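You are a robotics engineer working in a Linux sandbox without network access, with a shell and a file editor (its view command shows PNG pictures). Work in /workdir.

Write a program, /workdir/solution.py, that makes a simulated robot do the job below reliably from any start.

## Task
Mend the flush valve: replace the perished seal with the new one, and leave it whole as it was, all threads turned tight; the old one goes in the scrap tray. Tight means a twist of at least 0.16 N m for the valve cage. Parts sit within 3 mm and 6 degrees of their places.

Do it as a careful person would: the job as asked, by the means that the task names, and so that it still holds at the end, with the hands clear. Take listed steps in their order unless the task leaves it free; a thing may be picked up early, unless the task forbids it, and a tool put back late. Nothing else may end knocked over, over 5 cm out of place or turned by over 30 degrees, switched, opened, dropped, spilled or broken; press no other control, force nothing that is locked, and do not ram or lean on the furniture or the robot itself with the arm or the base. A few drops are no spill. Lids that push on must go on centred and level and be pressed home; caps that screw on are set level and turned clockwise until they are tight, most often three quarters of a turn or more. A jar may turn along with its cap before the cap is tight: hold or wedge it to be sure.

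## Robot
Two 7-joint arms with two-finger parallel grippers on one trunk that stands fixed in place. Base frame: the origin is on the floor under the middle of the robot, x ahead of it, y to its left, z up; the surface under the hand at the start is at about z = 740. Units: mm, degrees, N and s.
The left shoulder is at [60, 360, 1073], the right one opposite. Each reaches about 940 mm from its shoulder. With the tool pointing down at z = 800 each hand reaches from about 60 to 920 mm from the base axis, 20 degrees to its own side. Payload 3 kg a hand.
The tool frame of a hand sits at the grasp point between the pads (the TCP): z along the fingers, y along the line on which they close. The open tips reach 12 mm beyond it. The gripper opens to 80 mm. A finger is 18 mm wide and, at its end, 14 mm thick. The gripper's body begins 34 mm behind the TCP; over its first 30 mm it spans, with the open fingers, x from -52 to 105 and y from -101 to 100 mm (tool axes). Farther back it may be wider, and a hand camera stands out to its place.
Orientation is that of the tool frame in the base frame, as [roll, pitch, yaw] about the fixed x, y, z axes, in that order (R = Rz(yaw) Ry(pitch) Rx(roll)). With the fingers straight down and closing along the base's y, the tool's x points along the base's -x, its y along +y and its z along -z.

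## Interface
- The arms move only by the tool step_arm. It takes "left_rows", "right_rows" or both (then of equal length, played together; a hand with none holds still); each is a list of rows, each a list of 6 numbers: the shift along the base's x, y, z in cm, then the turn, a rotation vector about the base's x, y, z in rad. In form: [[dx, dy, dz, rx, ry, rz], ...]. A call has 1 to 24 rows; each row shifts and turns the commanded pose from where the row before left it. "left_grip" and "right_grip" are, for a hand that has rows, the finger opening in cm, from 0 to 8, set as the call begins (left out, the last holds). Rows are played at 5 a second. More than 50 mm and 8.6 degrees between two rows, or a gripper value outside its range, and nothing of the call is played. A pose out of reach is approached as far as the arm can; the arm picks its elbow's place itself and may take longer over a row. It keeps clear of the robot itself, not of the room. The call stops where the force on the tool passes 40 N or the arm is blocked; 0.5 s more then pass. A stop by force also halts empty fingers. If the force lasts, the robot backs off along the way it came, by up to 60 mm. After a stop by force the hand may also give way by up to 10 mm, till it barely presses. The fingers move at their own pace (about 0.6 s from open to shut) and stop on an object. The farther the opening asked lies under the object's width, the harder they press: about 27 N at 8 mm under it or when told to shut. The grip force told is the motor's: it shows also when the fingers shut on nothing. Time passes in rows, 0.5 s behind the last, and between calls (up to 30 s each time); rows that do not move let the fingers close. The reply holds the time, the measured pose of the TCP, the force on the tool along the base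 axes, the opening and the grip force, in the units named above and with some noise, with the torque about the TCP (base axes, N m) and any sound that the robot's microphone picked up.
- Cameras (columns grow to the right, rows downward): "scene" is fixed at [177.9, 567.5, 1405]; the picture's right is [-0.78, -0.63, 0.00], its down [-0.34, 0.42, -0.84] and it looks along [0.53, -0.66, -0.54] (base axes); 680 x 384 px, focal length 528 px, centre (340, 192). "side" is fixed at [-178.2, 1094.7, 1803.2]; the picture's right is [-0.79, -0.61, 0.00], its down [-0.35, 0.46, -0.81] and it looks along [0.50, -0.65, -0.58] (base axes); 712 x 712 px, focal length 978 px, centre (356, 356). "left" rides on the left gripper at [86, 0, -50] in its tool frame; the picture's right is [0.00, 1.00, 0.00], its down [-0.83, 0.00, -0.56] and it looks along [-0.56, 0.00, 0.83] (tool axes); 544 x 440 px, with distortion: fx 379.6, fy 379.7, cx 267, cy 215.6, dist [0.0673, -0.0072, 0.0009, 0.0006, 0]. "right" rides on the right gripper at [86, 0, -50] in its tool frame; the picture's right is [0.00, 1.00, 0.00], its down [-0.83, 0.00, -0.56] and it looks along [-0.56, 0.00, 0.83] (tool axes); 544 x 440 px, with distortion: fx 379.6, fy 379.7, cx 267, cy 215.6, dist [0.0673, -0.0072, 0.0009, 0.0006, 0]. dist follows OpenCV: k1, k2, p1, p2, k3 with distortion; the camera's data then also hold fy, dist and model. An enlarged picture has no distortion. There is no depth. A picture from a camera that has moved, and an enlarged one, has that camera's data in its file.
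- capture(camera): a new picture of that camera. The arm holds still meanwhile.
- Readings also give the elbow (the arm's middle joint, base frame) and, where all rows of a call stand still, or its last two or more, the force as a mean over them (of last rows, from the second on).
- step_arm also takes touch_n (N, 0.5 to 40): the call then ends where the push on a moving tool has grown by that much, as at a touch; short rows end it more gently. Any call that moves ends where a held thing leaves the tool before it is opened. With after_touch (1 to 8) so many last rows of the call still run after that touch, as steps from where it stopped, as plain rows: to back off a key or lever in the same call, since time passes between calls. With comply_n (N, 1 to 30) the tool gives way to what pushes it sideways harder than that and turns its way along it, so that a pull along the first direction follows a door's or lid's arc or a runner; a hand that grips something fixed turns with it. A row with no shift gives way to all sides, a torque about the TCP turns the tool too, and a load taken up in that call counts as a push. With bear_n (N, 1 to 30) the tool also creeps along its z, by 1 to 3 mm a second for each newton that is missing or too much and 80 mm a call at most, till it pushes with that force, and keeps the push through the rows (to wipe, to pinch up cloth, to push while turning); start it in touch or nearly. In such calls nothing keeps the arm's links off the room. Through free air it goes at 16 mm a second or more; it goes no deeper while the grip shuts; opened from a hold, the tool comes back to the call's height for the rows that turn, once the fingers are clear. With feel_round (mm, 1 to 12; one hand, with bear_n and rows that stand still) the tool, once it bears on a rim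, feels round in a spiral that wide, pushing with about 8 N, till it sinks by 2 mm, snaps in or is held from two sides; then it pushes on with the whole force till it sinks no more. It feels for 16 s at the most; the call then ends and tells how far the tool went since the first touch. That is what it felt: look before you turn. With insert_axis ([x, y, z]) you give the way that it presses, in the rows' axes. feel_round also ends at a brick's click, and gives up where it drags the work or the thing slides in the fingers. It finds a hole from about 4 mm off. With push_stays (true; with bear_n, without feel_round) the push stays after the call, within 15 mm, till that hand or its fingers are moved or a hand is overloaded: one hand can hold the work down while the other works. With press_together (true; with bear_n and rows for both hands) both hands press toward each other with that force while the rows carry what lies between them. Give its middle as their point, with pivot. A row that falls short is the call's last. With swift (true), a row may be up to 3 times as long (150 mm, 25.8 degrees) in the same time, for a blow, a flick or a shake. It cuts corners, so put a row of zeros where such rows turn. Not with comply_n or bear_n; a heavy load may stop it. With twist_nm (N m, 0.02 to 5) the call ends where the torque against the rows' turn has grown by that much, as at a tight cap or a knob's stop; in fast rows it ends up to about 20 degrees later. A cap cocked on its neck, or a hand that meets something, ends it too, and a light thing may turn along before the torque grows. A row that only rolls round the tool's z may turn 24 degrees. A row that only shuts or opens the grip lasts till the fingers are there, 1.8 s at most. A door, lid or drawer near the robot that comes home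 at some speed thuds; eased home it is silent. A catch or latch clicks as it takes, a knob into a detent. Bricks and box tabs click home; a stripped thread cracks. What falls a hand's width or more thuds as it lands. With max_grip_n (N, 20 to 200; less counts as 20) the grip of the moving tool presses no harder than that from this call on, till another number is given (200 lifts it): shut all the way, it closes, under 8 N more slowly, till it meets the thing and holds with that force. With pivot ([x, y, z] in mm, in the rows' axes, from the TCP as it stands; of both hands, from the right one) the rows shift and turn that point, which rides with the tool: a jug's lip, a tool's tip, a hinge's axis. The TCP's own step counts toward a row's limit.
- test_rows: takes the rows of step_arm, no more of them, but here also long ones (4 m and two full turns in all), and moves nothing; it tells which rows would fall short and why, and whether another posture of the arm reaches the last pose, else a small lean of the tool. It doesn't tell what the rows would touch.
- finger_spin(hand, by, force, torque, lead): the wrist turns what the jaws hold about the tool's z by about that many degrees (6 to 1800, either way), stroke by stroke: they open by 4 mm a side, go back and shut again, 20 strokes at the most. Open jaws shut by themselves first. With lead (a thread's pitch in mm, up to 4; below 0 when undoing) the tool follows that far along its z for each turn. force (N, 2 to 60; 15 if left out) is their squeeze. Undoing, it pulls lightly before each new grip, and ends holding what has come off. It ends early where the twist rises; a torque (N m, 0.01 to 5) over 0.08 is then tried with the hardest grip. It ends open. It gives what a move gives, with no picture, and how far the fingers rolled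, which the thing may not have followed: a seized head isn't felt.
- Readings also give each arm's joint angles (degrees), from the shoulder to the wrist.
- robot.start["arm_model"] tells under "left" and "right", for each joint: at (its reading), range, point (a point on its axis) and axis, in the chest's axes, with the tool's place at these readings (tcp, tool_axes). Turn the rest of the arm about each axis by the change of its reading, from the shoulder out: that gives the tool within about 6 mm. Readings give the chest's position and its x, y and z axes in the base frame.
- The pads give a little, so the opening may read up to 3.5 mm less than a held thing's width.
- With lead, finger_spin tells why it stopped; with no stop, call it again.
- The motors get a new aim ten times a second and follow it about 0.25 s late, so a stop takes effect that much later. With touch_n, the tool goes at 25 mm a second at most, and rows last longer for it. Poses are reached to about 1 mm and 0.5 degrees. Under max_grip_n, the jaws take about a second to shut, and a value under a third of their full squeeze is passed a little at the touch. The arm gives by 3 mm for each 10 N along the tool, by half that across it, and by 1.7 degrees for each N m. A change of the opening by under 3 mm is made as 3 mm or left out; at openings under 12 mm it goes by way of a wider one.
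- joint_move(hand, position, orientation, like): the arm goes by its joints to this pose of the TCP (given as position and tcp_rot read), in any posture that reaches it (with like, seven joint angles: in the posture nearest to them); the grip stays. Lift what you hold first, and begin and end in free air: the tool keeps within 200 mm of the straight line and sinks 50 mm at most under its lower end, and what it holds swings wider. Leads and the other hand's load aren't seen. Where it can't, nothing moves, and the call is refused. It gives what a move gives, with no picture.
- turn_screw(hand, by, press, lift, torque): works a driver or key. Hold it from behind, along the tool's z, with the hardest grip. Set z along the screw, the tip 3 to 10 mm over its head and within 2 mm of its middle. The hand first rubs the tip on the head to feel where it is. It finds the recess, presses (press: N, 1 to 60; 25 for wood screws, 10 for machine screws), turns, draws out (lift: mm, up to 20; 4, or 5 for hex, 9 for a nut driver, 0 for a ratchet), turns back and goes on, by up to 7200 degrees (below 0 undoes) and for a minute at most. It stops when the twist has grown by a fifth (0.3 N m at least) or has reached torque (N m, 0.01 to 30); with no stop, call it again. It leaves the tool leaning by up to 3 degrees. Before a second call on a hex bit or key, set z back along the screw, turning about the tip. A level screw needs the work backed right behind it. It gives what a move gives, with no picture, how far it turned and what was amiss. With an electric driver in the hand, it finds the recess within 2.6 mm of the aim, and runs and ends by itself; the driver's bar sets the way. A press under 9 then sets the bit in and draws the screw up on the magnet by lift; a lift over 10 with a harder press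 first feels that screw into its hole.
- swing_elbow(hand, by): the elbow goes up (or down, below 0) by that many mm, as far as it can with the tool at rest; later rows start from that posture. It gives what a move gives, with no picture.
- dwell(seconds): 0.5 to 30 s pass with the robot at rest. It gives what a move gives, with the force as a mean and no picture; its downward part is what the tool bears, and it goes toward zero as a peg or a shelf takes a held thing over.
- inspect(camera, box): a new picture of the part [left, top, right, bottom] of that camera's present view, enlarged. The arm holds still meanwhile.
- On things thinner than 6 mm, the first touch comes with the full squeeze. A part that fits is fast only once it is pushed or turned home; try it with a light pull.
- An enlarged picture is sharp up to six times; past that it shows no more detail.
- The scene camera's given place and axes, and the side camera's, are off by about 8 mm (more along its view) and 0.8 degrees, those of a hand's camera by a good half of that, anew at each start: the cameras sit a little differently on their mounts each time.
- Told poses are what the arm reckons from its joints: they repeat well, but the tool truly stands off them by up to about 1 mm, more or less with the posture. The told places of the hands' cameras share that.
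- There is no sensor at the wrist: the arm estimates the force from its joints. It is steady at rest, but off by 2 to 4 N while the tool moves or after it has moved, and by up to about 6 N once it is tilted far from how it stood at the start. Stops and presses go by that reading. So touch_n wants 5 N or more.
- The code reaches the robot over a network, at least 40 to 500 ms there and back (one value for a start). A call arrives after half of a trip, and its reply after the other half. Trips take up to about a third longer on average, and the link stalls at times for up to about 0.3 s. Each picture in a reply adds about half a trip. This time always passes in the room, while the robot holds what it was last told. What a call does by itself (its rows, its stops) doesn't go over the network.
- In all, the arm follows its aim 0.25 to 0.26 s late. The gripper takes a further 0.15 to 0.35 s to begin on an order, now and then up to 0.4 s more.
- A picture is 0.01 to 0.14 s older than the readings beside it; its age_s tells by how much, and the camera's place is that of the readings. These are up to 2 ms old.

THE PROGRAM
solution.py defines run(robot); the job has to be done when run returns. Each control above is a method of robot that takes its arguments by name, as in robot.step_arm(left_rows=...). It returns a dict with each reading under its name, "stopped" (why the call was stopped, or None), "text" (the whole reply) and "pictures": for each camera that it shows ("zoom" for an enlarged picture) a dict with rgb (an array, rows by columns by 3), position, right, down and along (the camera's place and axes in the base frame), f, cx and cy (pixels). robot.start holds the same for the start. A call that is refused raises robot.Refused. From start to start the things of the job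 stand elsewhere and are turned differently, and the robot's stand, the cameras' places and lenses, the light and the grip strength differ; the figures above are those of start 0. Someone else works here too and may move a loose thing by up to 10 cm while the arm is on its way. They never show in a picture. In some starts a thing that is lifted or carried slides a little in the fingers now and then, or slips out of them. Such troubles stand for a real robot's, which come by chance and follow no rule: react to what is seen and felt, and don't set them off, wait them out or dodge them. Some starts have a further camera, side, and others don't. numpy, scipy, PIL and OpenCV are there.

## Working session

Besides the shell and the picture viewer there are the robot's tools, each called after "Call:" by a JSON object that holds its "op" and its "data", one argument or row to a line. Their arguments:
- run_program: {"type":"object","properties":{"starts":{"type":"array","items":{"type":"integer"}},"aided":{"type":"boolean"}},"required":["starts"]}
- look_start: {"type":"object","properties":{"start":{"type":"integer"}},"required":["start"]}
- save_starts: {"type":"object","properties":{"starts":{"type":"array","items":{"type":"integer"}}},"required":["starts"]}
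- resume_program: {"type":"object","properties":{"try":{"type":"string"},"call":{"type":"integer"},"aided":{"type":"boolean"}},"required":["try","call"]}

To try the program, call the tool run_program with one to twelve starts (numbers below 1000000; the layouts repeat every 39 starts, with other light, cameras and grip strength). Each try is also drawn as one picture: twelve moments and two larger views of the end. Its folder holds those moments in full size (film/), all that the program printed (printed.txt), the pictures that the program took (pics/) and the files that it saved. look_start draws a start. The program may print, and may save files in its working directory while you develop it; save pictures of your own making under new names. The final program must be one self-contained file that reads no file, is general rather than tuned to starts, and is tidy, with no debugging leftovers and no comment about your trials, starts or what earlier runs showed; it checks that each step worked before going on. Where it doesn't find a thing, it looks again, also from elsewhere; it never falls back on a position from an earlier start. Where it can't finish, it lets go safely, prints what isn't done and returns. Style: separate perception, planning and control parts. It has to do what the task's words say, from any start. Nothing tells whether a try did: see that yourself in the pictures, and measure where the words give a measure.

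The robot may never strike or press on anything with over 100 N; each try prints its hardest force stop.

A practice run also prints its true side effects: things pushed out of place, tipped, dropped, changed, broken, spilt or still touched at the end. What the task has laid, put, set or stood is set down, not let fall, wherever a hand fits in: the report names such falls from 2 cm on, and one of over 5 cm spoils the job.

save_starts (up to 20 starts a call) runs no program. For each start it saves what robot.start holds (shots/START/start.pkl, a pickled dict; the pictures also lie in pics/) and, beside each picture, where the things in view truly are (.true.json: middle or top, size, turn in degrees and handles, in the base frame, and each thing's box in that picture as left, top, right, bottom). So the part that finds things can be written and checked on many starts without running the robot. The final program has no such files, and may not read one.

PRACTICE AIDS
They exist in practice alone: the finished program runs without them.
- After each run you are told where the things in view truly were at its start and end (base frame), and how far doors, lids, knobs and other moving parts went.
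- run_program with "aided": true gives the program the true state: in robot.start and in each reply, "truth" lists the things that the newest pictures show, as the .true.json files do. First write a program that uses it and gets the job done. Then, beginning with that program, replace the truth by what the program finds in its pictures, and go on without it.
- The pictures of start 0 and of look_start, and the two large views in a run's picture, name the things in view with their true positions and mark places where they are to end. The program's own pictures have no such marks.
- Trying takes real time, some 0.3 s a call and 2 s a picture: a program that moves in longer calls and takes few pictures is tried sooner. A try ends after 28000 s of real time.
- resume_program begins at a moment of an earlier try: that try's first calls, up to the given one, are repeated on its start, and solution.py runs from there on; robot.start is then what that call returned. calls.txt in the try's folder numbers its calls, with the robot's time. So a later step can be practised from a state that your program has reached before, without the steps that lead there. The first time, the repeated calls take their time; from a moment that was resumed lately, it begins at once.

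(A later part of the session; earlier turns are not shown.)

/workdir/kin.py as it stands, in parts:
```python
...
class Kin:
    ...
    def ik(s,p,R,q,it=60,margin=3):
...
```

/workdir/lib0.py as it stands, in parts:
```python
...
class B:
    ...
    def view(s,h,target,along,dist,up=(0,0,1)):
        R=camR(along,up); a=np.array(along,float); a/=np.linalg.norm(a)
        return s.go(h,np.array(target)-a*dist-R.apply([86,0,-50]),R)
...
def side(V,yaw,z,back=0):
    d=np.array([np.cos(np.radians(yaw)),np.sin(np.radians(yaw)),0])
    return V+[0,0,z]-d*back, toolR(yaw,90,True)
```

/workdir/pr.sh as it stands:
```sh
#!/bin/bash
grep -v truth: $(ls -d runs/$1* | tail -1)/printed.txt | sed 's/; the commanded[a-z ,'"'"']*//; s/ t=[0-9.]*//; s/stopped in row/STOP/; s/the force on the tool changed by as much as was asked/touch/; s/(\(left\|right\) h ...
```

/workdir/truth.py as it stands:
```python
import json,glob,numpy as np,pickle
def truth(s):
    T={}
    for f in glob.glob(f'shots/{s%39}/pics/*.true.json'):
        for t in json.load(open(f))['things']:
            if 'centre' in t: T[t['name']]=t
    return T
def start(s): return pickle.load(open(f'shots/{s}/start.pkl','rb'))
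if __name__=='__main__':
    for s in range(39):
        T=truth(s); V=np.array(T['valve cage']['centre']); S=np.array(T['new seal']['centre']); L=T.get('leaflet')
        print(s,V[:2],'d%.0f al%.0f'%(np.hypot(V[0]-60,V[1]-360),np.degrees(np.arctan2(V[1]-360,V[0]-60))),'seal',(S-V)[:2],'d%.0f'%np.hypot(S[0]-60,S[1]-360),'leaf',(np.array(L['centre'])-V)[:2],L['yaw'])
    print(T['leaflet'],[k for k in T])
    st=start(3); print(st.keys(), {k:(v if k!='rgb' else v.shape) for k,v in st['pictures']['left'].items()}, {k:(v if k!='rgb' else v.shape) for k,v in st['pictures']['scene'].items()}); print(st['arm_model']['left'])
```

```bash
cd /workdir && cat > per.py <<'E'
import cv2, numpy as np
from scipy.optimize import least_squares
from scipy.spatial.transform import Rotation
TABLE=740.
class View:
    def __init__(self, picture, mount):
        self.rgb = np.asarray(picture["rgb"])
        self.mount = mount
        self.position = np.array(picture["position"], float)
        self.axes = np.column_stack([picture[k] for k in ("right", "down", "along")])
        self.f = float(picture["f"])
        self.lens = np.array([[self.f, 0, picture["cx"]], [0, picture.get("fy", self.f), picture["cy"]], [0, 0, 1]], float)
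        self.dist = np.array(picture.get("dist", np.zeros(5)), float)
        self.log = np.log(cv2.GaussianBlur(self.rgb.astype(np.float32), (0, 0), 0.8) + 8)
    def pose(self, mount=None):
        mount = self.mount if mount is None else mount
        return self.position + self.axes @ mount[:3], self.axes @ Rotation.from_rotvec(mount[3:]).as_matrix()
    def rays(self, pixels):
        flat = cv2.undistortPoints(np.asarray(pixels, float).reshape(-1, 1, 2), self.lens, self.dist)[:, 0]
        return np.column_stack([flat, np.ones(len(flat))])
    def cut(self, rays, z, mount=None):
        eye, axes = self.pose(mount)
        way = rays @ axes.T
        return eye[:2] + way[:, :2] * ((z - eye[2]) / np.minimum(way[:, 2], -1e-3))[:, None]
    def project(self, points):
        eye, axes = self.pose()
        local = (np.asarray(points, float).reshape(-1, 3) - eye) @ axes
        local[:, 2] = np.maximum(local[:, 2], 0.5 * np.hypot(local[:, 0], local[:, 1]))
        return cv2.projectPoints(local, np.zeros(3), np.zeros(3), self.lens, self.dist)[0][:, 0]
def green(v): return v.log[...,1]-np.maximum(v.log[...,0],v.log[...,2])
def red(v): return v.log[...,0]-v.log[...,1]
import json,glob
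def load(f,mount=None):
    p=json.load(open(f[:-4]+'.json')); p['rgb']=cv2.imread(f)[...,::-1].copy()
    return View(p,np.zeros(6) if mount is None else mount)
E
python3 - <<'E'
from per import *
from truth import *
# colour statistics at true places
for s in range(0,39):
    T=truth(s); V=np.array(T['stop ring']['centre']); S=np.array(T['new seal']['centre']); out=f'{s:2d}'
    for cam in ('scene','side','left','right'):
        v=load(f'shots/{s}/pics/000_{cam}.png'); g=green(v); r=red(v); H,W=g.shape
        def pk(P,F,k):
            u=v.project(P)[0].astype(int)
            if not(0<=u[0]<W and 0<=u[1]<H): return np.nan
            return np.percentile(F[max(u[1]-k,0):u[1]+k,max(u[0]-k,0):u[0]+k],95)
        tb=v.project(V*[1,1,0]+[-150,-150,740])[0].astype(int); tg=g[np.clip(tb[1],0,H-1),np.clip(tb[0],0,W-1)]
        out+=f' |{cam[:2]} g{pk(V,g,22):5.2f} t{tg:5.2f} r{pk(S,r,25):5.2f}'
    print(out)
E
```

```text
 0 |sc g 0.44 t 0.06 r 0.97 |si g 0.46 t 0.06 r 0.97 |le g 0.45 t 0.02 r  nan |ri g 0.49 t 0.06 r 0.99
 1 |sc g 0.25 t 0.08 r 0.60 |si g 0.35 t 0.07 r 0.86 |le g 0.51 t 0.08 r 1.09 |ri g 0.48 t 0.06 r  nan
 2 |sc g 0.48 t 0.09 r 0.96 |si g 0.50 t 0.06 r 1.03 |le g 0.53 t 0.06 r 1.04 |ri g 0.51 t 0.08 r  nan
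 3 |sc g 0.31 t 0.05 r 0.45 |si g 0.51 t 0.10 r 1.01 |le g  nan t-0.01 r 0.99 |ri g 0.49 t 0.04 r  nan
 4 |sc g 0.27 t 0.04 r 0.19 |si g 0.51 t-0.00 r 0.95 |le g  nan t 0.06 r 1.02 |ri g  nan t 0.04 r  nan
 5 |sc g 0.23 t 0.01 r 0.70 |si g 0.54 t 0.06 r 1.19 |le g  nan t 0.04 r 1.09 |ri g  nan t 0.00 r  nan
 6 |sc g 0.44 t 0.06 r 1.00 |si g 0.50 t 0.07 r 1.01 |le g 0.54 t 0.06 r 1.05 |ri g 0.49 t 0.07 r  nan
 7 |sc g 0.40 t 0.04 r 0.98 |si g 0.43 t 0.07 r 1.01 |le g  nan t 0.06 r 1.05 |ri g  nan t 0.05 r  nan
 8 |sc g 0.41 t 0.06 r 0.94 |si g 0.43 t 0.07 r 1.02 |le g 0.50 t 0.02 r 1.13 |ri g  nan t 0.08 r  nan
 9 |sc g 0.42 t 0.04 r 0.89 |si g 0.49 t 0.06 r 1.05 |le g 0.55 t 0.08 r 1.04 |ri g  nan t 0.09 r  nan
10 |sc g 0.30 t 0.08 r 0.64 |si g 0.55 t 0.09 r 1.02 |le g 0.54 t 0.04 r 1.07 |ri g 0.51 t 0.09 r 1.00
11 |sc g 0.40 t 0.06 r 0.78 |si g 0.50 t 0.04 r 1.18 |le g 0.55 t 0.07 r 1.08 |ri g  nan t 0.04 r  nan
12 |sc g 0.51 t-0.02 r 0.97 |si g 0.51 t 0.07 r 0.93 |le g 0.55 t 0.10 r 1.01 |ri g 0.53 t 0.06 r  nan
13 |sc g 0.48 t 0.10 r 0.91 |si g 0.47 t 0.05 r 1.02 |le g 0.53 t-1.04 r 1.08 |ri g 0.50 t 0.07 r 1.03
14 |sc g 0.44 t 0.03 r 1.05 |si g 0.46 t 0.04 r 1.06 |le g 0.53 t 0.04 r 1.05 |ri g  nan t-0.02 r  nan
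15 |sc g 0.43 t 0.08 r 0.97 |si g 0.50 t 0.08 r 1.02 |le g 0.50 t 0.06 r 1.07 |ri g  nan t 0.06 r  nan
16 |sc g 0.44 t 0.09 r 0.81 |si g 0.50 t 0.08 r 0.98 |le g  nan t 0.08 r 1.04 |ri g 0.52 t 0.04 r  nan
17 |sc g 0.32 t 0.09 r 0.92 |si g 0.40 t 0.09 r 0.90 |le g 0.56 t 0.10 r 1.00 |ri g 0.52 t 0.07 r  nan
18 |sc g 0.45 t 0.06 r 0.84 |si g 0.46 t 0.05 r 0.97 |le g 0.47 t 0.06 r  nan |ri g  nan t 0.03 r  nan
19 |sc g 0.32 t 0.08 r 0.87 |si g 0.50 t 0.07 r 1.04 |le g  nan t-0.02 r 1.01 |ri g  nan t 0.05 r  nan
20 |sc g 0.40 t 0.09 r 0.88 |si g 0.49 t 0.02 r-0.01 |le g 0.46 t 0.04 r 1.05 |ri g 0.51 t 0.09 r  nan
21 |sc g 0.24 t 0.09 r 0.72 |si g 0.45 t 0.07 r 1.03 |le g 0.53 t 0.08 r 1.07 |ri g  nan t 0.08 r 1.03
22 |sc g 0.32 t 0.08 r 0.86 |si g 0.51 t-0.01 r 1.00 |le g  nan t 0.07 r 1.05 |ri g  nan t 0.01 r  nan
23 |sc g 0.49 t 0.06 r 0.97 |si g 0.54 t 0.06 r 1.15 |le g 0.50 t 0.09 r 1.03 |ri g  nan t 0.04 r 1.09
24 |sc g 0.46 t 0.05 r 0.60 |si g 0.53 t 0.06 r 1.13 |le g 0.53 t-0.03 r 1.02 |ri g 0.54 t 0.06 r 1.09
25 |sc g 0.46 t 0.06 r 1.01 |si g 0.52 t 0.11 r 0.98 |le g 0.55 t-0.01 r 1.03 |ri g 0.52 t 0.06 r  nan
26 |sc g 0.15 t 0.03 r 0.64 |si g 0.48 t 0.07 r 1.13 |le g 0.50 t 0.03 r 1.11 |ri g  nan t 0.09 r  nan
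27 |sc g 0.36 t-0.08 r 0.91 |si g 0.50 t-0.02 r 0.99 |le g 0.55 t 0.08 r 1.05 |ri g  nan t 0.08 r  nan
28 |sc g 0.16 t 0.04 r 0.27 |si g 0.49 t 0.06 r 1.03 |le g 0.55 t 0.10 r 0.96 |ri g 0.54 t 0.05 r  nan
29 |sc g 0.40 t 0.08 r 0.07 |si g 0.52 t 0.05 r 0.96 |le g 0.54 t 0.06 r 1.06 |ri g 0.55 t 0.07 r 1.04
30 |sc g 0.39 t 0.04 r 0.96 |si g 0.49 t 0.07 r 1.00 |le g 0.52 t 0.04 r 1.07 |ri g 0.12 t 0.09 r  nan
31 |sc g 0.24 t 0.07 r 0.64 |si g 0.54 t 0.07 r 1.12 |le g  nan t-0.01 r 1.02 |ri g 0.52 t 0.07 r  nan
32 |sc g 0.33 t 0.03 r 0.74 |si g 0.51 t 0.07 r 1.02 |le g  nan t 0.05 r 1.01 |ri g 0.51 t 0.09 r  nan
33 |sc g 0.34 t 0.09 r 0.94 |si g 0.49 t 0.07 r 1.07 |le g 0.52 t 0.08 r 1.01 |ri g  nan t 0.01 r  nan
34 |sc g 0.41 t 0.06 r 0.84 |si g 0.44 t 0.06 r 0.95 |le g 0.48 t 0.05 r 1.00 |ri g 0.45 t 0.05 r 1.01
35 |sc g 0.32 t 0.03 r 0.67 |si g 0.50 t 0.08 r 1.00 |le g  nan t 0.05 r 1.10 |ri g 0.47 t 0.01 r 1.12
36 |sc g 0.30 t 0.05 r 0.80 |si g 0.50 t 0.05 r 1.04 |le g 0.55 t 0.07 r 1.02 |ri g  nan t 0.04 r  nan
37 |sc g 0.30 t 0.04 r 0.93 |si g 0.46 t 0.05 r 1.01 |le g 0.52 t 0.09 r 1.01 |ri g 0.53 t 0.03 r  nan
38 |sc g 0.44 t 0.05 r 0.83 |si g 0.41 t 0.08 r 0.96 |le g  nan t 0.09 r 1.06 |ri g 0.53 t 0.04 r  nan
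```

```bash
cd /workdir && cat >> per.py <<'E'
def outline(mask):
    """Contour points of a blob that lie on its convex hull and off the picture's edge."""
    contours,_=cv2.findContours(mask.astype(np.uint8),cv2.RETR_EXTERNAL,cv2.CHAIN_APPROX_NONE)
    if not contours: return np.zeros((0,2))
    points=np.vstack(contours)
    hull=cv2.convexHull(points)
    points=points[:,0].astype(float)
    keep=[cv2.pointPolygonTest(hull,tuple(p),True)<1.2 for p in points]
    h,w=mask.shape
    points=points[keep]
    return points[(points>2).all(1)&(points<[w-3,h-3]).all(1)]
def seg_dist(a,b,c):
    d=b-a; t=np.clip(((c-a)*d).sum(1)/np.maximum((d*d).sum(1),1e-9),0,1)
    return np.linalg.norm(a+d*t[:,None]-c,axis=1)
def near(view,centre,z0,z1,r):
    t=np.linspace(0,2*np.pi,24); pts=np.vstack([np.c_[centre[0]+r*np.cos(t),centre[1]+r*np.sin(t),t*0+z] for z in (z0,z1)])
    m=np.zeros(view.rgb.shape[:2],np.uint8); cv2.fillConvexPoly(m,cv2.convexHull(view.project(pts).astype(np.int32)),1); return m>0
def refine(view,points,centre_px,feature):
    """subpixel: move each point along its outward normal to the steepest colour change"""
    from scipy.ndimage import map_coordinates
    if len(points)<10: return points
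    img=cv2.GaussianBlur(view.rgb.astype(np.float32),(0,0),0.8)
    f=cv2.GaussianBlur(feature,(0,0),1.5)
    gx=map_coordinates(cv2.Sobel(f,cv2.CV_32F,1,0),points[:,::-1].T,order=1); gy=map_coordinates(cv2.Sobel(f,cv2.CV_32F,0,1),points[:,::-1].T,order=1)
    n=-np.c_[gx,gy]; n/=np.linalg.norm(n,axis=1)[:,None]+1e-9
    s=np.arange(-4,4.01,0.25)
    P=points[:,None]+n[:,None]*s[None,:,None]
    prof=np.stack([map_coordinates(img[...,c],[P[...,1],P[...,0]],order=1,mode='nearest') for c in range(3)],-1)
    a=prof[:,:3].mean(1); b=prof[:,-3:].mean(1); d=b-a
    frac=((prof-a[:,None])*d[:,None]).sum(-1)/((d*d).sum(-1)[:,None]+1e-6)
    off=s[-1]+0.125-np.clip(frac,-.2,1.2).sum(1)*0.25
    return points+n*off[:,None]
E
cat > tc.py <<'E'
from per import *
from truth import *
import sys
np.set_printoptions(precision=2,suppress=True,linewidth=200)
REF=int(sys.argv[1])
for s in (7,11,12,15,18,23,25,27):
    T=truth(s); V=np.array(T['stop ring']['centre'])[:2]; S=np.array(T['new seal']['centre'])[:2]
    M={'left':np.zeros(6),'right':np.zeros(6)}
    fs=[f for f in sorted(glob.glob(f'runs/015_start{s}/pics/*.png')) if 'left' in f or 'right' in f]
    obs=[]; views=[]
    for f in fs:
        h='left' if 'left' in f else 'right'; v=load(f,M[h]); views.append(v)
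        if len(views)>8: continue
        m=(green(v)>0.3)&near(v,V,860,888,32)
        p=outline(m)
        if len(p)<30: continue
        if REF: p=refine(v,p,None,green(v))
        obs.append((h,v,v.rays(p),f[-13:-4]))
    def res(x,split=False):
        out=[]
        for h,v,r,_ in obs:
            m=x[2:8] if h=='left' else x[8:14]
            e=seg_dist(v.cut(r,866+x[15],m),v.cut(r,882+x[15],m),x[:2])-20.5
            px=v.f/np.linalg.norm(v.position-np.r_[x[:2],874])
            out.append((e*px-x[14])*np.sqrt(30/len(r)))
        if split: return out
        sg=np.array([2.5]*3+[np.radians(.3)]*3)
        return np.concatenate(out+[x[2:8]/sg*.5,x[8:14]/sg*.5,[x[14]/1*.5,x[15]/0.3*.5]])
    x0=np.r_[V+[3,-3],np.zeros(14)]
    sc=np.r_[1,1,1,1,1,.005,.005,.005,1,1,1,.005,.005,.005,1,1]
    x=least_squares(res,x0,x_scale=sc,loss='soft_l1',f_scale=1).x
    x=least_squares(res,x,x_scale=sc,loss='cauchy',f_scale=1).x
    M['left'][:]=x[2:8]; M['right'][:]=x[8:14]
    print(s,'dV',x[:2]-V,'L',x[2:5],np.degrees(x[5:8]),'R',x[8:11],np.degrees(x[11:14]),'fat %.2f dz %.2f'%(x[14],x[15]),'rms',np.array([np.median(np.abs(o))*np.sqrt(len(o)/30) for o in res(x,True)]))
    for v,f in list(zip(views,fs))[8:10]:
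        p=outline(red(v)>0.55)
        if REF: p=refine(v,p,None,red(v))
        r=v.rays(p)
        fit=least_squares(lambda c:seg_dist(v.cut(r,740),v.cut(r,749),c[:2])-c[2],np.r_[S,28],loss='cauchy',f_scale=.5)
        print('    ',f[-13:-4],fit.x-np.r_[S,0],'%.2f'%np.median(np.abs(fit.fun)),end='')
    print()
E
python3 tc.py 0; python3 tc.py 1
```

```text
7 dV [1.33 0.39] L [2.94 0.58 2.  ] [0.19 0.3  0.01] R [-1.85 -0.03 -1.68] [-0.54  0.16  0.22] fat -1.39 dz -0.04 rms [0.21 0.44 0.38 0.33 0.41 0.34]
     /015_left [ 0.91  0.81 27.08] 0.20     /017_left [ 2.12  0.69 27.46] 0.09
11 dV [ 0.23 -1.17] L [ 2.48  5.24 -0.59] [-0.08 -0.04  0.42] R [-2.03 -0.19 -2.52] [-0.01 -0.2  -0.07] fat -0.99 dz -0.01 rms [0.3  0.34 0.34 0.35 0.35 0.42]
     /015_left [ 0.53 -0.47 27.45] 0.13     /017_left [-0.25  0.02 27.18] 0.11
12 dV [ 0.23 -0.39] L [ 3.04 -2.12  1.74] [-0.21  0.21  0.48] R [ 8.22 -6.73 -2.7 ] [ 0.15 -0.64  0.55] fat -1.02 dz -0.05 rms [0.34 0.18 0.4  0.35 0.34 0.38 0.39]
     /015_left [ 0.9  -0.32 27.25] 0.14     /017_left [ 0.28  0.13 27.09] 0.12
15 dV [ 1.17 -0.2 ] L [0.44 2.57 7.3 ] [ 0.1   0.47 -0.39] R [2.25 1.85 3.16] [-0.26 -0.38  0.12] fat -0.99 dz -0.03 rms [0.26 0.22 0.44 0.32 0.33 0.33 0.35]
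     /015_left [ 1.2  -0.34 27.37] 0.11     /017_left [ 0.85  0.09 27.28] 0.08
18 dV [-0.54 -0.17] L [-2.54  0.49 -4.24] [ 0.15  0.27 -0.35] R [ 7.45 -2.93 -9.17] [ 0.08 -0.01 -0.01] fat -1.39 dz -0.09 rms [0.45 0.22 0.51 0.36 0.38 0.47 0.53]
     /015_left [ 0.03  0.39 27.35] 0.13     /017_left [ 0.23  0.23 27.38] 0.13
23 dV [0.43 0.07] L [-1.92  3.82 -1.7 ] [-0.07 -0.3  -0.18] R [ 5.62  0.48 -2.81] [-0.05  0.04  0.1 ] fat -0.98 dz -0.12 rms [0.31 0.2  0.28 0.39 0.31 0.39 0.3 ]

25 dV [-1.39 -0.58] L [ 1.64  1.87 10.3 ] [0.06 0.67 0.07] R [ 8.87 -2.46 -1.78] [ 0.17 -0.94 -0.31] fat -0.89 dz -0.08 rms [0.2  0.22 0.65 0.27 0.39 0.4  0.52]
     /015_left [-0.18 -0.62 27.54] 0.12     /017_left [ 0.72 -0.95 27.74] 0.08
27 dV [ 0.1  -0.22] L [ 1.93  0.38 -2.67] [-0.24 -0.04  0.08] R [ 0.8  -0.37 -6.02] [-0.02  0.04 -0.03] fat -1.03 dz -0.24 rms [0.27 0.44 0.24 0.44 0.4  0.44]
     /015_left [ 0.1  -0.59 27.36] 0.11     /017_left [-0.2   0.42 27.12] 0.11
7 dV [1.25 0.33] L [2.37 1.46 0.84] [ 0.34  0.43 -0.06] R [-0.9   1.79 -2.38] [-0.43  0.03  0.21] fat -0.01 dz 0.01 rms [0.26 0.49 0.32 0.82 0.51 0.41]
     /015_left [ 1.32  0.37 27.69] 0.08     /017_left [ 3.71 -0.51 28.33] 0.05
11 dV [ 0.28 -1.11] L [ 2.52  5.28 -1.29] [-0.15 -0.03  0.39] R [-2.01  0.9  -0.92] [ 0.03 -0.19 -0.06] fat 0.25 dz 0.09 rms [0.34 0.55 0.37 0.71 0.58 0.59]
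     /015_left [ 0.76 -0.49 27.94] 0.05     /017_left [ 0.47 -0.24 27.84] 0.04
12 dV [ 0.26 -0.67] L [ 3.21 -1.67  1.4 ] [-0.17  0.16  0.42] R [ 6.65 -4.4  -1.4 ] [ 0.45 -0.42  0.65] fat 0.20 dz -0.03 rms [0.24 0.23 0.31 0.29 0.49 0.67 0.52]
     /015_left [ 1.31 -0.46 27.74] 0.05     /017_left [ 1.18 -0.17 27.64] 0.05
15 dV [ 1.32 -0.18] L [0.78 2.51 6.98] [ 0.02  0.41 -0.42] R [2.39 3.16 3.13] [-0.21 -0.39  0.16] fat 0.35 dz -0.16 rms [0.24 0.21 0.43 0.31 0.44 0.43 0.41]
     /015_left [ 1.39 -0.3  27.8 ] 0.04     /017_left [ 1.34  0.13 27.74] 0.03
18 dV [-0.54  0.19] L [-2.65  0.78 -5.69] [ 0.19  0.37 -0.59] R [ 4.34 -1.4  -6.65] [0.18 0.55 0.01] fat 0.13 dz -0.06 rms [0.56 0.21 0.55 0.4  0.72 0.59 0.79]
     /015_left [ 0.19  0.25 28.01] 0.07     /017_left [ 0.69 -1.04 28.38] 0.07
23 dV [0.35 0.09] L [-2.47  4.15 -2.75] [-0.03 -0.16 -0.2 ] R [ 5.16  1.28 -1.83] [-0.03  0.17  0.13] fat 0.30 dz -0.06 rms [0.24 0.18 0.24 0.32 0.56 0.33 0.27]

25 dV [-1.44 -0.31] L [1.35 1.7  9.55] [0.01 0.79 0.08] R [ 5.77 -1.18  0.08] [ 0.27 -0.33 -0.37] fat 0.23 dz -0.09 rms [0.29 0.19 0.52 0.3  0.72 0.57 0.52]
     /015_left [-0.31 -0.6  28.  ] 0.06     /017_left [ 0.96 -1.21 28.27] 0.04
27 dV [ 0.09 -0.17] L [ 2.03  0.36 -3.46] [-0.27 -0.04 -0.01] R [ 0.81  1.26 -9.19] [ 0.02  0.06 -0.01] fat 0.24 dz -0.36 rms [0.28 0.55 0.35 0.87 0.69 0.7 ]
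     /015_left [ 0.14 -0.62 27.88] 0.05     /017_left [ 0.03 -0.26 27.82] 0.04
```

```bash
cd /workdir && cat > tk.py <<'E'
from kin import *
from lib0 import side
from truth import *
np.set_printoptions(precision=0,suppress=True,linewidth=200)
st=start(0); K=Kin(st,'right'); print(K.rng.T)
Vs=sorted({tuple(truth(s)['valve cage']['centre'][:2]) for s in range(39)})
def follow(q,poses):
    out=[]
    for (p0,R0),(p1,R1) in zip(poses[:-1],poses[1:]):
        for t in np.linspace(0,1,12)[1:]:
            R=Ro.from_rotvec((R1*R0.inv()).as_rotvec()*t)*R0
            q=K.ik(p0+(p1-p0)*t,R.as_matrix(),q)
            if q is None: return out+[None]
        out.append(q)
    return out
for V in Vs:
    V=np.r_[V,0]; be=np.degrees(np.arctan2(V[1]+360,V[0]-60))
    for hd,ph in ((0,-15),):
        p,R=side(V,hd,1040,110); q=K.ik(p,R.as_matrix(),[60,15,-18,125,-125,60,-28],it=200)
        if q is None: print(V,'no'); continue
        P=V+[-150,-260,0]
        o=follow(q,[(p,R),side(V,hd,904,90),side(V,hd,904),side(V,hd,966),side(V+[-125,0,0],hd-5,966),side(P,ph,966),side(P,ph,884)])
        print(V[:2],'b%.0f'%be,q,o[1] if len(o)>1 else None,o[-1])
E
python3 tk.py; grep -A1 joint_move runs/014_start0/printed.txt | grep joints; grep "joints" runs/014_start0/printed.txt
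```

```text
[[-164.  -99. -164.    6. -164.  -33. -209.]
 [ 164.   99.  164.  174.  164.  179.  119.]]
[610. -20.] b32 [  67.    2.  -15.  144. -123.   69.  -28.] [  59.   32.  -17.  124. -131.   66.  -12.] None
[610.  30.] b35 [  68.    8.  -13.  136. -118.   69.  -31.] [  61.   35.  -15.  117. -126.   66.  -17.] [  62.   18.  -19.  160. -120.   84.    0.]
[610.  80.] b39 [  70.   13.  -11.  128. -114.   70.  -33.] [  62.   39.  -13.  110. -121.   65.  -21.] [  65.   20.  -15.  155. -114.   83.   -3.]
[660. -70.] b26 [  61.    2.  -19.  143. -132.   64.  -25.] [  54.   34.  -20.  122. -138.   63.   -8.] [  50.   19.  -28.  161. -142.   83.    6.]
[660. -20.] b30 [  63.    7.  -17.  137. -127.   65.  -27.] [  55.   36.  -18.  116. -133.   62.  -13.] [  55.   20.  -24.  158. -133.   81.    3.]
[660.  30.] b33 [  65.   12.  -15.  130. -122.   65.  -30.] [  57.   40.  -16.  109. -128.   61.  -18.] [  58.   21.  -21.  154. -126.   80.   -1.]
[660.  80.] b36 [  66.   17.  -13.  123. -117.   65.  -33.] [  58.   44.  -14.  102. -123.   60.  -23.] [  61.   23.  -18.  149. -120.   79.   -5.]
[660. 130.] b39 [  67.   23.  -11.  114. -113.   65.  -37.] [  59.   48.  -13.   93. -119.   60.  -28.] [  64.   25.  -16.  144. -114.   79.   -8.]
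[710. -20.] b28 [  60.   12.  -19.  130. -130.   60.  -26.] [  52.   41.  -18.  107. -135.   57.  -14.] [  51.   23.  -26.  150. -137.   77.    2.]
[710.  30.] b31 [  62.   17.  -16.  123. -124.   60.  -29.] [  53.   45.  -16.  100. -130.   56.  -19.] [  55.   24.  -23.  147. -130.   76.   -2.]
[710.  80.] b34 [  63.   22.  -15.  116. -120.   60.  -33.] [  54.   49.  -15.   92. -124.   56.  -24.] [  58.   26.  -20.  142. -124.   75.   -6.]
[760. -70.] b23 [  55.   14.  -22.  127. -138.   55.  -21.] [  46.   44.  -20.  102. -141.   53.  -10.] [  45.   27.  -29.  144. -146.   73.    4.]
[760. -20.] b26 [  57.   18.  -20.  121. -132.   55.  -25.] [  48.   47.  -18.   96. -135.   52.  -15.] [  48.   27.  -27.  142. -139.   72.    1.]
[760.  30.] b29 [  58.   22.  -18.  115. -126.   55.  -29.] [  49.   50.  -17.   89. -130.   51.  -21.] [  52.   28.  -24.  139. -133.   72.   -3.]
[760.  80.] b32 [  60.   27.  -16.  108. -121.   55.  -33.] [  50.   55.  -15.   81. -124.   51.  -27.] [  55.   30.  -22.  135. -127.   71.   -7.]
[810. 130.] b33 [  57.   38.  -15.   90. -116.   50.  -39.] [  44.   70.  -12.   53. -115.   44.  -41.] [  53.   36.  -21.  122. -123.   67.  -12.]
   joints left [-29.7, 24.8, 46.9, 120.5, 113.0, 53.3, 27.8] elbow [248.9, 399.1, 1336.2]
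   joints left [-38.5, 5.9, 58.5, 117.9, -5.8, 58.9, -22.0] elbow [163.0, 352.0, 1383.1]
   joints right [57.7, 11.9, -16.3, 129.7, -130.2, 60.0, -26.2] elbow [156.1, -252.1, 1365.8]
   joints right [-24.0, -29.9, 16.3, 142.8, 8.6, 66.6, -13.1] elbow [-12.2, -303.1, 1386.1]
   joints left [-30.4, 25.2, 47.7, 120.4, 112.6, 52.9, 27.8] elbow [250.1, 401.1, 1335.0]
   joints left [-37.4, 6.0, 57.4, 117.6, -5.7, 59.4, -22.3] elbow [164.0, 352.0, 1382.9]
   joints left [-29.7, 24.8, 46.9, 120.5, 113.0, 53.3, 27.8] elbow [248.9, 399.1, 1336.2]
   joints left [-11.2, 59.9, 42.5, 101.4, 154.1, 51.0, -22.0] elbow [369.0, 364.9, 1179.1]
   joints left [-38.5, 5.9, 58.5, 117.9, -5.8, 58.9, -22.0] elbow [163.0, 352.0, 1383.1]
   joints right [57.7, 11.9, -16.3, 129.7, -130.2, 60.0, -26.2] elbow [156.1, -252.1, 1365.8]
   joints right [50.2, 40.9, -16.8, 107.1, -135.3, 57.9, -14.1] elbow [248.9, -169.9, 1260.0]
   joints right [52.2, 9.7, -20.0, 147.6, -129.1, 72.1, -15.7] elbow [162.0, -274.9, 1372.1]
   joints left [5.2, 52.0, 41.0, 66.9, -32.6, 72.3, -10.5] elbow [341.1, 280.0, 1218.1]
   joints right [-24.0, -29.9, 16.3, 142.8, 8.6, 66.6, -13.1] elbow [-12.2, -303.1, 1386.1]
   joints left [-30.4, 25.2, 47.7, 120.4, 112.6, 52.9, 27.8] elbow [250.1, 401.1, 1335.0]
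   joints left [-37.4, 6.0, 57.4, 117.6, -5.7, 59.4, -22.3] elbow [164.0, 352.0, 1382.9]
```

```bash
cd /workdir && bash pr.sh 014 | cut -c1-210 | sed -n '18,75p'; tail -3 runs/014_start0/calls.txt | cut -c1-200; grep -n joint_move runs/014_start0/calls.txt | cut -c1-120; sed -n '1,8p' runs/014_start0/calls.txt | cut -c1-200
```

```text
[63]  r p=[710.1,-20.4,904.3] yd=-179.9 tl=90.0 F=[-1.5,1.9,-0.9] M=[0.42,-0.11,-0.01] w=60.0 g=0.1  liftube[710,-20,856]y-90t0 valcage[710,-20,825]y122t0
   joints right [50.2,40.9,-16.8,107.1,-135.3,57.9,-14.1] elbow [248.9,-169.9,1260.0]
[64]  r p=[709.9,-20.3,904.4] yd=-179.9 tl=90.0 F=[-1.1,1.8,-1.0] M=[0.37,-0.11,-0.02] w=23.9 g=26.8  liftube[710,-20,857]y-90t0 valcage[710,-20,825]y122t0
[65] lift r p=[709.4,-20.1,966.1] yd=-179.9 tl=90.0 F=[0.3,1.1,-3.5] M=[0.3,-0.22,0.0] w=23.9 g=27.4  liftube[710,-20,918]y-90t0 valcage[710,-20,867]y122t0
[66]  r p=[584.7,-20.7,966.4] yd=174.7 tl=89.8 F=[0.3,1.5,-3.0] M=[0.3,-0.19,-0.01] w=23.9 g=27.1  liftube[585,-21,919]y-95t1 valcage[584,-20,867]y117t0
[67]  r p=[569.2,-199.4,966.6] yd=164.8 tl=89.9 F=[-1.4,1.2,-2.8] M=[0.32,0.0,0.04] w=23.7 g=26.5  liftube[569,-200,919]y-105t0 valcage[569,-199,867]y107t0
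   joints right [52.2,9.7,-20.0,147.6,-129.1,72.1,-15.7] elbow [162.0,-274.9,1372.1]
[68] parked r p=[568.5,-199.8,884.4] yd=164.7 tl=89.9 F=[-0.3,0.5,0.4] M=[0.45,0.03,0.21] w=23.7 g=27.0  liftube[569,-200,837]y-105t0 valcage[568,-200,787]y107t0
[69]  l p=[709.9,-21.3,959.9] yd=-54.9 tl=0.3 F=[0.6,-1.4,-1.1] M=[0.17,0.06,-0.05] w=78.4 g=0.1  newseal[538,46,744]y26t0 liftube[568,-200,837]y-105t0 perseal[710,-20,800]y-90t0
   joints left [5.2,52.0,41.0,66.9,-32.6,72.3,-10.5] elbow [341.1,280.0,1218.1]
[71]  l p=[709.6,-20.7,807.1] yd=-55.0 tl=0.2 F=[1.9,-0.9,-1.0] M=[0.17,0.42,-0.08] w=72.5 g=0.1  newseal[538,46,744]y26t0 liftube[569,-200,837]y-105t0 perseal[710,-20,800]y-90t0
[73]  l p=[709.5,-20.6,807.6] yd=-55.0 tl=0.3 F=[2.3,-1.4,-0.9] M=[0.22,0.45,-0.07] w=55.2 g=13.2  newseal[538,46,744]y26t0 liftube[569,-200,837]y-105t0 perseal[710,-20,801]y-90t0
[74]  l p=[709.5,-21.4,824.3] yd=-55.0 tl=0.2 F=[2.1,-1.5,-2.7] M=[0.3,0.34,0.02] w=50.8 g=1.8 STOP 4  the held thing left the tool[538,46,744]y26t0 liftube[568,-200,837]y-105t0 perseal[709,-21,815]y-89t2
[75]  l p=[709.8,-19.6,829.9] yd=-55.0 tl=0.2 F=[0.9,-0.5,-1.9] M=[0.16,0.23,0.07] w=50.8 g=1.4  newseal[538,46,744]y26t0 liftube[569,-200,837]y-105t0 perseal[710,-19,821]y-89t2
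[76]  l p=[570.1,-10.0,830.2] yd=-55.0 tl=0.0 F=[-1.7,-2.4,0.5] M=[0.23,0.04,-0.18] w=50.8 g=1.6  newseal[538,46,744]y26t0 liftube[568,-200,837]y-105t0 perseal[570,-10,821]y-89t2
[77]  l p=[569.5,-10.3,754.8] yd=-55.0 tl=0.1 F=[2.2,-2.7,-1.2] M=[0.21,0.18,-0.05] w=50.8 g=1.9  newseal[538,46,744]y26t0 liftube[569,-200,837]y-105t0 perseal[570,-10,746]y-89t2
[78] staged l p=[569.4,-10.2,754.8] yd=-55.0 tl=0.1 F=[2.1,-2.6,-1.0] M=[0.2,0.18,-0.03] w=65.8 g=0.0  newseal[538,46,744]y26t0 liftube[569,-200,837]y-105t0 perseal[570,-10,744]y-89t0
[79]  l p=[569.2,-9.8,959.9] yd=-55.0 tl=0.1 F=[0.3,0.0,-1.6] M=[0.03,0.04,0.07] w=65.8 g=0.2  newseal[538,46,744]y26t0 liftube[568,-200,837]y-105t0 perseal[570,-10,744]y-89t0
[80]  l p=[537.8,46.9,959.6] yd=-44.9 tl=0.2 F=[0.1,-1.9,0.1] M=[0.33,0.01,0.05] w=65.8 g=0.0  newseal[538,46,744]y26t0 liftube[569,-200,837]y-105t0 perseal[570,-10,744]y-89t0
[82]  l p=[537.8,46.0,829.3] yd=-45.0 tl=0.0 F=[-0.1,-2.1,-1.1] M=[0.17,0.14,-0.01] w=65.8 g=0.0  newseal[538,46,744]y26t0 liftube[569,-200,837]y-105t0 perseal[570,-10,744]y-89t0
[84]  l p=[537.6,45.7,789.8] yd=-45.1 tl=0.1 F=[0.3,-0.3,-1.0] M=[0.04,0.11,0.08] w=65.8 g=0.1  newseal[538,46,744]y26t0 liftube[569,-200,837]y-105t0 perseal[570,-10,744]y-89t0
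[85]  l p=[538.0,45.7,754.2] yd=-45.1 tl=0.0 F=[1.6,-1.8,-1.1] M=[0.21,0.36,0.02] w=71.8 g=0.0  newseal[538,46,744]y26t0 liftube[569,-200,837]y-105t0 perseal[570,-10,744]y-89t0
[87]  l p=[538.0,45.7,754.5] yd=-45.1 tl=0.1 F=[1.3,-1.8,-0.9] M=[0.21,0.31,0.04] w=53.4 g=1.0  newseal[538,46,745]y26t0 liftube[569,-200,837]y-105t0 perseal[570,-10,744]y-89t0
[88]  l p=[537.6,46.3,835.0] yd=-45.1 tl=0.1 F=[0.3,0.5,-3.9] M=[-0.06,0.08,-0.01] w=53.1 g=0.9  newseal[537,47,821]y27t0 liftube[569,-200,837]y-105t0 perseal[570,-10,744]y-89t0
[89]  l p=[709.6,-20.4,834.7] yd=-55.2 tl=0.4 F=[0.6,-1.0,-0.8] M=[0.13,0.07,0.01] w=53.1 g=1.2  newseal[709,-20,821]y17t0 liftube[569,-200,837]y-105t0 perseal[570,-10,744]y-89t0
[91]  l p=[709.9,-20.2,822.1] yd=-55.1 tl=0.3 F=[1.2,0.0,-1.1] M=[0.06,0.12,-0.01] w=53.1 g=0.3  newseal[710,-20,808]y17t0 liftube[569,-200,837]y-105t0 perseal[570,-10,744]y-89t0
[92]  l p=[710.0,-20.4,814.0] yd=-55.1 tl=0.3 F=[1.0,-0.5,0.1] M=[0.06,0.21,-0.02] w=54.5 g=4.4 STOP 6  touch[710,-20,801]y17t0 liftube[569,-200,837]y-105t0 perseal[570,-10,744]y-89t0
[93] fitted l p=[710.0,-20.3,814.0] yd=-55.1 tl=0.3 F=[1.3,-0.6,0.4] M=[0.08,0.22,0.0] w=66.5 g=0.2  newseal[710,-20,800]y17t0 liftube[569,-200,837]y-105t0 perseal[570,-10,744]y-89t0
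[94]  l p=[709.5,-20.0,959.4] yd=-55.1 tl=0.1 F=[1.6,-1.5,-1.2] M=[0.1,0.3,0.01] w=66.5 g=0.0  newseal[710,-20,800]y17t0 liftube[569,-200,837]y-105t0 perseal[570,-10,744]y-89t0
[95]  l p=[648.9,179.9,979.5] yd=-55.2 tl=0.4 F=[1.8,-1.8,-1.2] M=[0.16,0.29,0.03] w=66.5 g=0.1  newseal[710,-20,800]y17t0 liftube[569,-200,837]y-105t0 valcage[568,-200,787]y107t0
[96]  l p=[658.9,112.9,963.7] yd=-69.4 tl=25.6 F=[0.7,0.5,0.2] M=[-0.09,0.2,-0.12] w=66.5 g=0.0  newseal[710,-20,800]y17t0 liftube[569,-200,837]y-105t0 valcage[568,-200,787]y107t0
[97]  r p=[568.5,-199.4,965.8] yd=164.8 tl=89.8 F=[-1.0,-0.4,-3.1] M=[0.31,-0.15,0.25] w=23.7 g=27.6  newseal[710,-20,800]y17t0 liftube[569,-200,918]y-105t0 valcage[568,-199,866]y107t1
[98]  r p=[583.8,-20.3,965.5] yd=174.8 tl=90.0 F=[-0.1,-0.2,-2.1] M=[0.43,-0.14,0.28] w=23.7 g=27.2  newseal[710,-20,800]y17t0 liftube[584,-21,918]y-95t0 valcage[584,-20,866]y117t1
[99]  r p=[709.7,-19.9,966.5] yd=180.0 tl=89.6 F=[-1.3,2.6,-1.5] M=[0.36,0.03,-0.13] w=23.7 g=27.1  newseal[710,-20,800]y17t0 liftube[709,-20,919]y-90t1 valcage[709,-20,867]y122t1
[101]  r p=[709.0,-20.2,935.7] yd=179.9 tl=89.6 F=[0.3,1.5,-0.4] M=[0.27,0.02,-0.04] w=23.7 g=26.6  newseal[710,-20,800]y17t0 liftube[709,-20,888]y-90t1 valcage[709,-20,836]y122t1
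[102]  r p=[709.6,-19.9,918.7] yd=179.9 tl=89.6 F=[-1.3,1.5,-1.0] M=[0.32,-0.04,-0.03] w=23.9 g=27.0  newseal[710,-20,800]y17t0 liftube[710,-20,871]y-90t0 valcage[710,-20,825]y121t0
[103]  r p=[709.7,-19.9,904.4] yd=179.9 tl=89.7 F=[0.6,2.0,1.7] M=[0.24,-0.04,-0.04] w=23.9 g=26.6  newseal[710,-20,801]y17t0 liftube[710,-20,857]y-90t0 valcage[710,-20,825]y121t0
[104] stack back r p=[709.5,-20.1,903.4] yd=179.9 tl=89.7 F=[-0.2,1.6,0.2] M=[0.36,-0.07,0.01] w=59.8 g=0.1  newseal[710,-20,800]y17t0 liftube[709,-20,856]y-90t0 valcage[710,-20,825]y121t0
[105]  r p=[619.2,-20.4,904.2] yd=180.0 tl=89.6 F=[0.3,2.7,-1.3] M=[0.35,-0.18,-0.11] w=59.8 g=0.1  newseal[710,-20,800]y17t0 liftube[709,-20,856]y-90t0 valcage[710,-20,825]y121t0
[107]  r p=[599.1,-20.3,1040.3] yd=179.9 tl=89.6 F=[0.7,2.2,-2.4] M=[0.28,-0.2,-0.09] w=59.8 g=0.0  newseal[710,-20,800]y17t0 liftube[709,-20,856]y-90t0 valcage[710,-20,825]y121t0
[108] joint_move r p=[450.0,-399.8,1100.1] yd=-0.2 tl=0.2 F=[1.8,-1.2,-0.8] M=[0.29,0.21,0.08] w=59.8 g=0.1  newseal[710,-20,800]y17t0 liftube[709,-20,856]y-90t0 valcage[710,-20,825]y121t0
   joints right [-24.0,-29.9,16.3,142.8,8.6,66.6,-13.1] elbow [-12.2,-303.1,1386.1]
[109]  l p=[589.7,180.3,1049.6] yd=-44.9 tl=0.4 F=[0.8,-1.6,-2.0] M=[0.24,0.13,0.06] w=66.5 g=0.1  newseal[710,-20,800]y17t0 liftube[709,-20,856]y-90t0 valcage[710,-20,825]y121t0
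[110] joint_move l p=[664.2,79.9,1039.7] yd=114.6 tl=90.0 F=[-0.5,4.9,3.8] M=[0.24,0.38,-0.24] w=66.5 g=0.1  newseal[710,-20,800]y17t0 liftube[709,-20,856]y-90t0 valcage[710,-20,825]y121t0
   joints left [-30.4,25.2,47.7,120.4,112.6,52.9,27.8] elbow [250.1,401.1,1335.0]
[111]  l p=[672.4,61.2,848.5] yd=114.6 tl=90.1 F=[1.9,5.2,6.6] M=[0.54,0.46,-0.49] w=66.5 g=0.0  newseal[710,-20,800]y17t0 liftube[709,-20,856]y-90t0 valcage[710,-20,825]y121t0
[112]  l p=[709.7,-19.2,847.9] yd=114.6 tl=90.0 F=[0.4,4.3,3.1] M=[0.31,0.32,-0.21] w=78.4 g=0.1  newseal[710,-20,800]y17t0 liftube[709,-20,856]y-90t0 valcage[710,-20,825]y121t0
[115]  l p=[710.2,-20.1,847.9] yd=141.9 tl=90.0 F=[1.4,5.7,3.9] M=[0.32,0.49,-0.79] w=54.5 g=27.1  valcage[710,-20,825]y121t0
[116] tight0 l p=[710.0,-20.4,847.4] yd=95.8 tl=89.9 F=[3.2,1.3,4.3] M=[0.24,0.22,0.01] w=54.5 g=27.0  valcage[710,-20,824]y75t0
[121] tight1 l p=[710.0,-20.1,848.4] yd=95.6 tl=90.0 F=[0.1,4.1,5.0] M=[0.47,0.21,-0.27] w=54.5 g=27.1  valcage[710,-20,824]y28t0
[126] tight2 l p=[709.8,-20.4,848.7] yd=95.5 tl=90.0 F=[3.0,2.4,5.6] M=[0.34,0.1,-0.23] w=54.5 g=27.0  valcage[710,-20,823]y-18t0
[131] tight3 l p=[709.7,-20.0,849.4] yd=95.7 tl=90.1 F=[-1.1,3.7,1.5] M=[0.41,0.1,-0.17] w=54.3 g=26.7  valcage[710,-20,823]y-64t0
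[136] tight4 l p=[709.8,-20.1,850.6] yd=95.7 tl=90.0 F=[-1.6,3.6,4.6] M=[0.41,0.21,-0.16] w=54.7 g=27.4  valcage[710,-20,822]y-110t0
[141] tight5 l p=[709.7,-20.0,851.1] yd=95.8 tl=89.9 F=[0.4,3.2,7.9] M=[0.73,0.25,-0.39] w=53.8 g=26.8  valcage[710,-20,822]y-156t0
[146] tight6 l p=[709.8,-19.8,851.5] yd=95.8 tl=90.0 F=[2.5,3.4,2.4] M=[0.47,0.2,-0.21] w=55.2 g=26.9  valcage[710,-20,821]y157t0
[151] tight7 l p=[709.9,-20.1,852.5] yd=95.6 tl=90.0 F=[3.4,2.5,6.0] M=[0.6,0.23,-0.21] w=53.8 g=27.1  valcage[710,-20,821]y111t0
[156] tight8 l p=[709.8,-20.1,853.4] yd=95.6 tl=90.0 F=[3.6,1.2,4.3] M=[0.44,0.22,-0.4] w=55.0 g=26.2  valcage[710,-20,820]y65t0
[161] tight9 l p=[709.9,-19.8,853.6] yd=95.8 tl=89.9 F=[2.9,5.0,1.0] M=[0.3,0.14,-0.37] w=54.1 g=26.6  valcage[710,-20,820]y19t0
188 363.0 s step_arm
189 364.6 s step_arm
190 364.7 s capture
2:2 5.2 s joint_move
60:60 107.6 s joint_move
61:61 111.4 s joint_move
108:108 188.7 s joint_move
110:110 193.9 s joint_move
177:177 342.5 s joint_move
1 1.8 s step_arm
2 5.2 s joint_move
3 7.2 s step_arm
4 9.4 s step_arm
5 10.6 s step_arm
6 12.5 s step_arm
7 14.5 s step_arm
8 16.2 s step_arm
```

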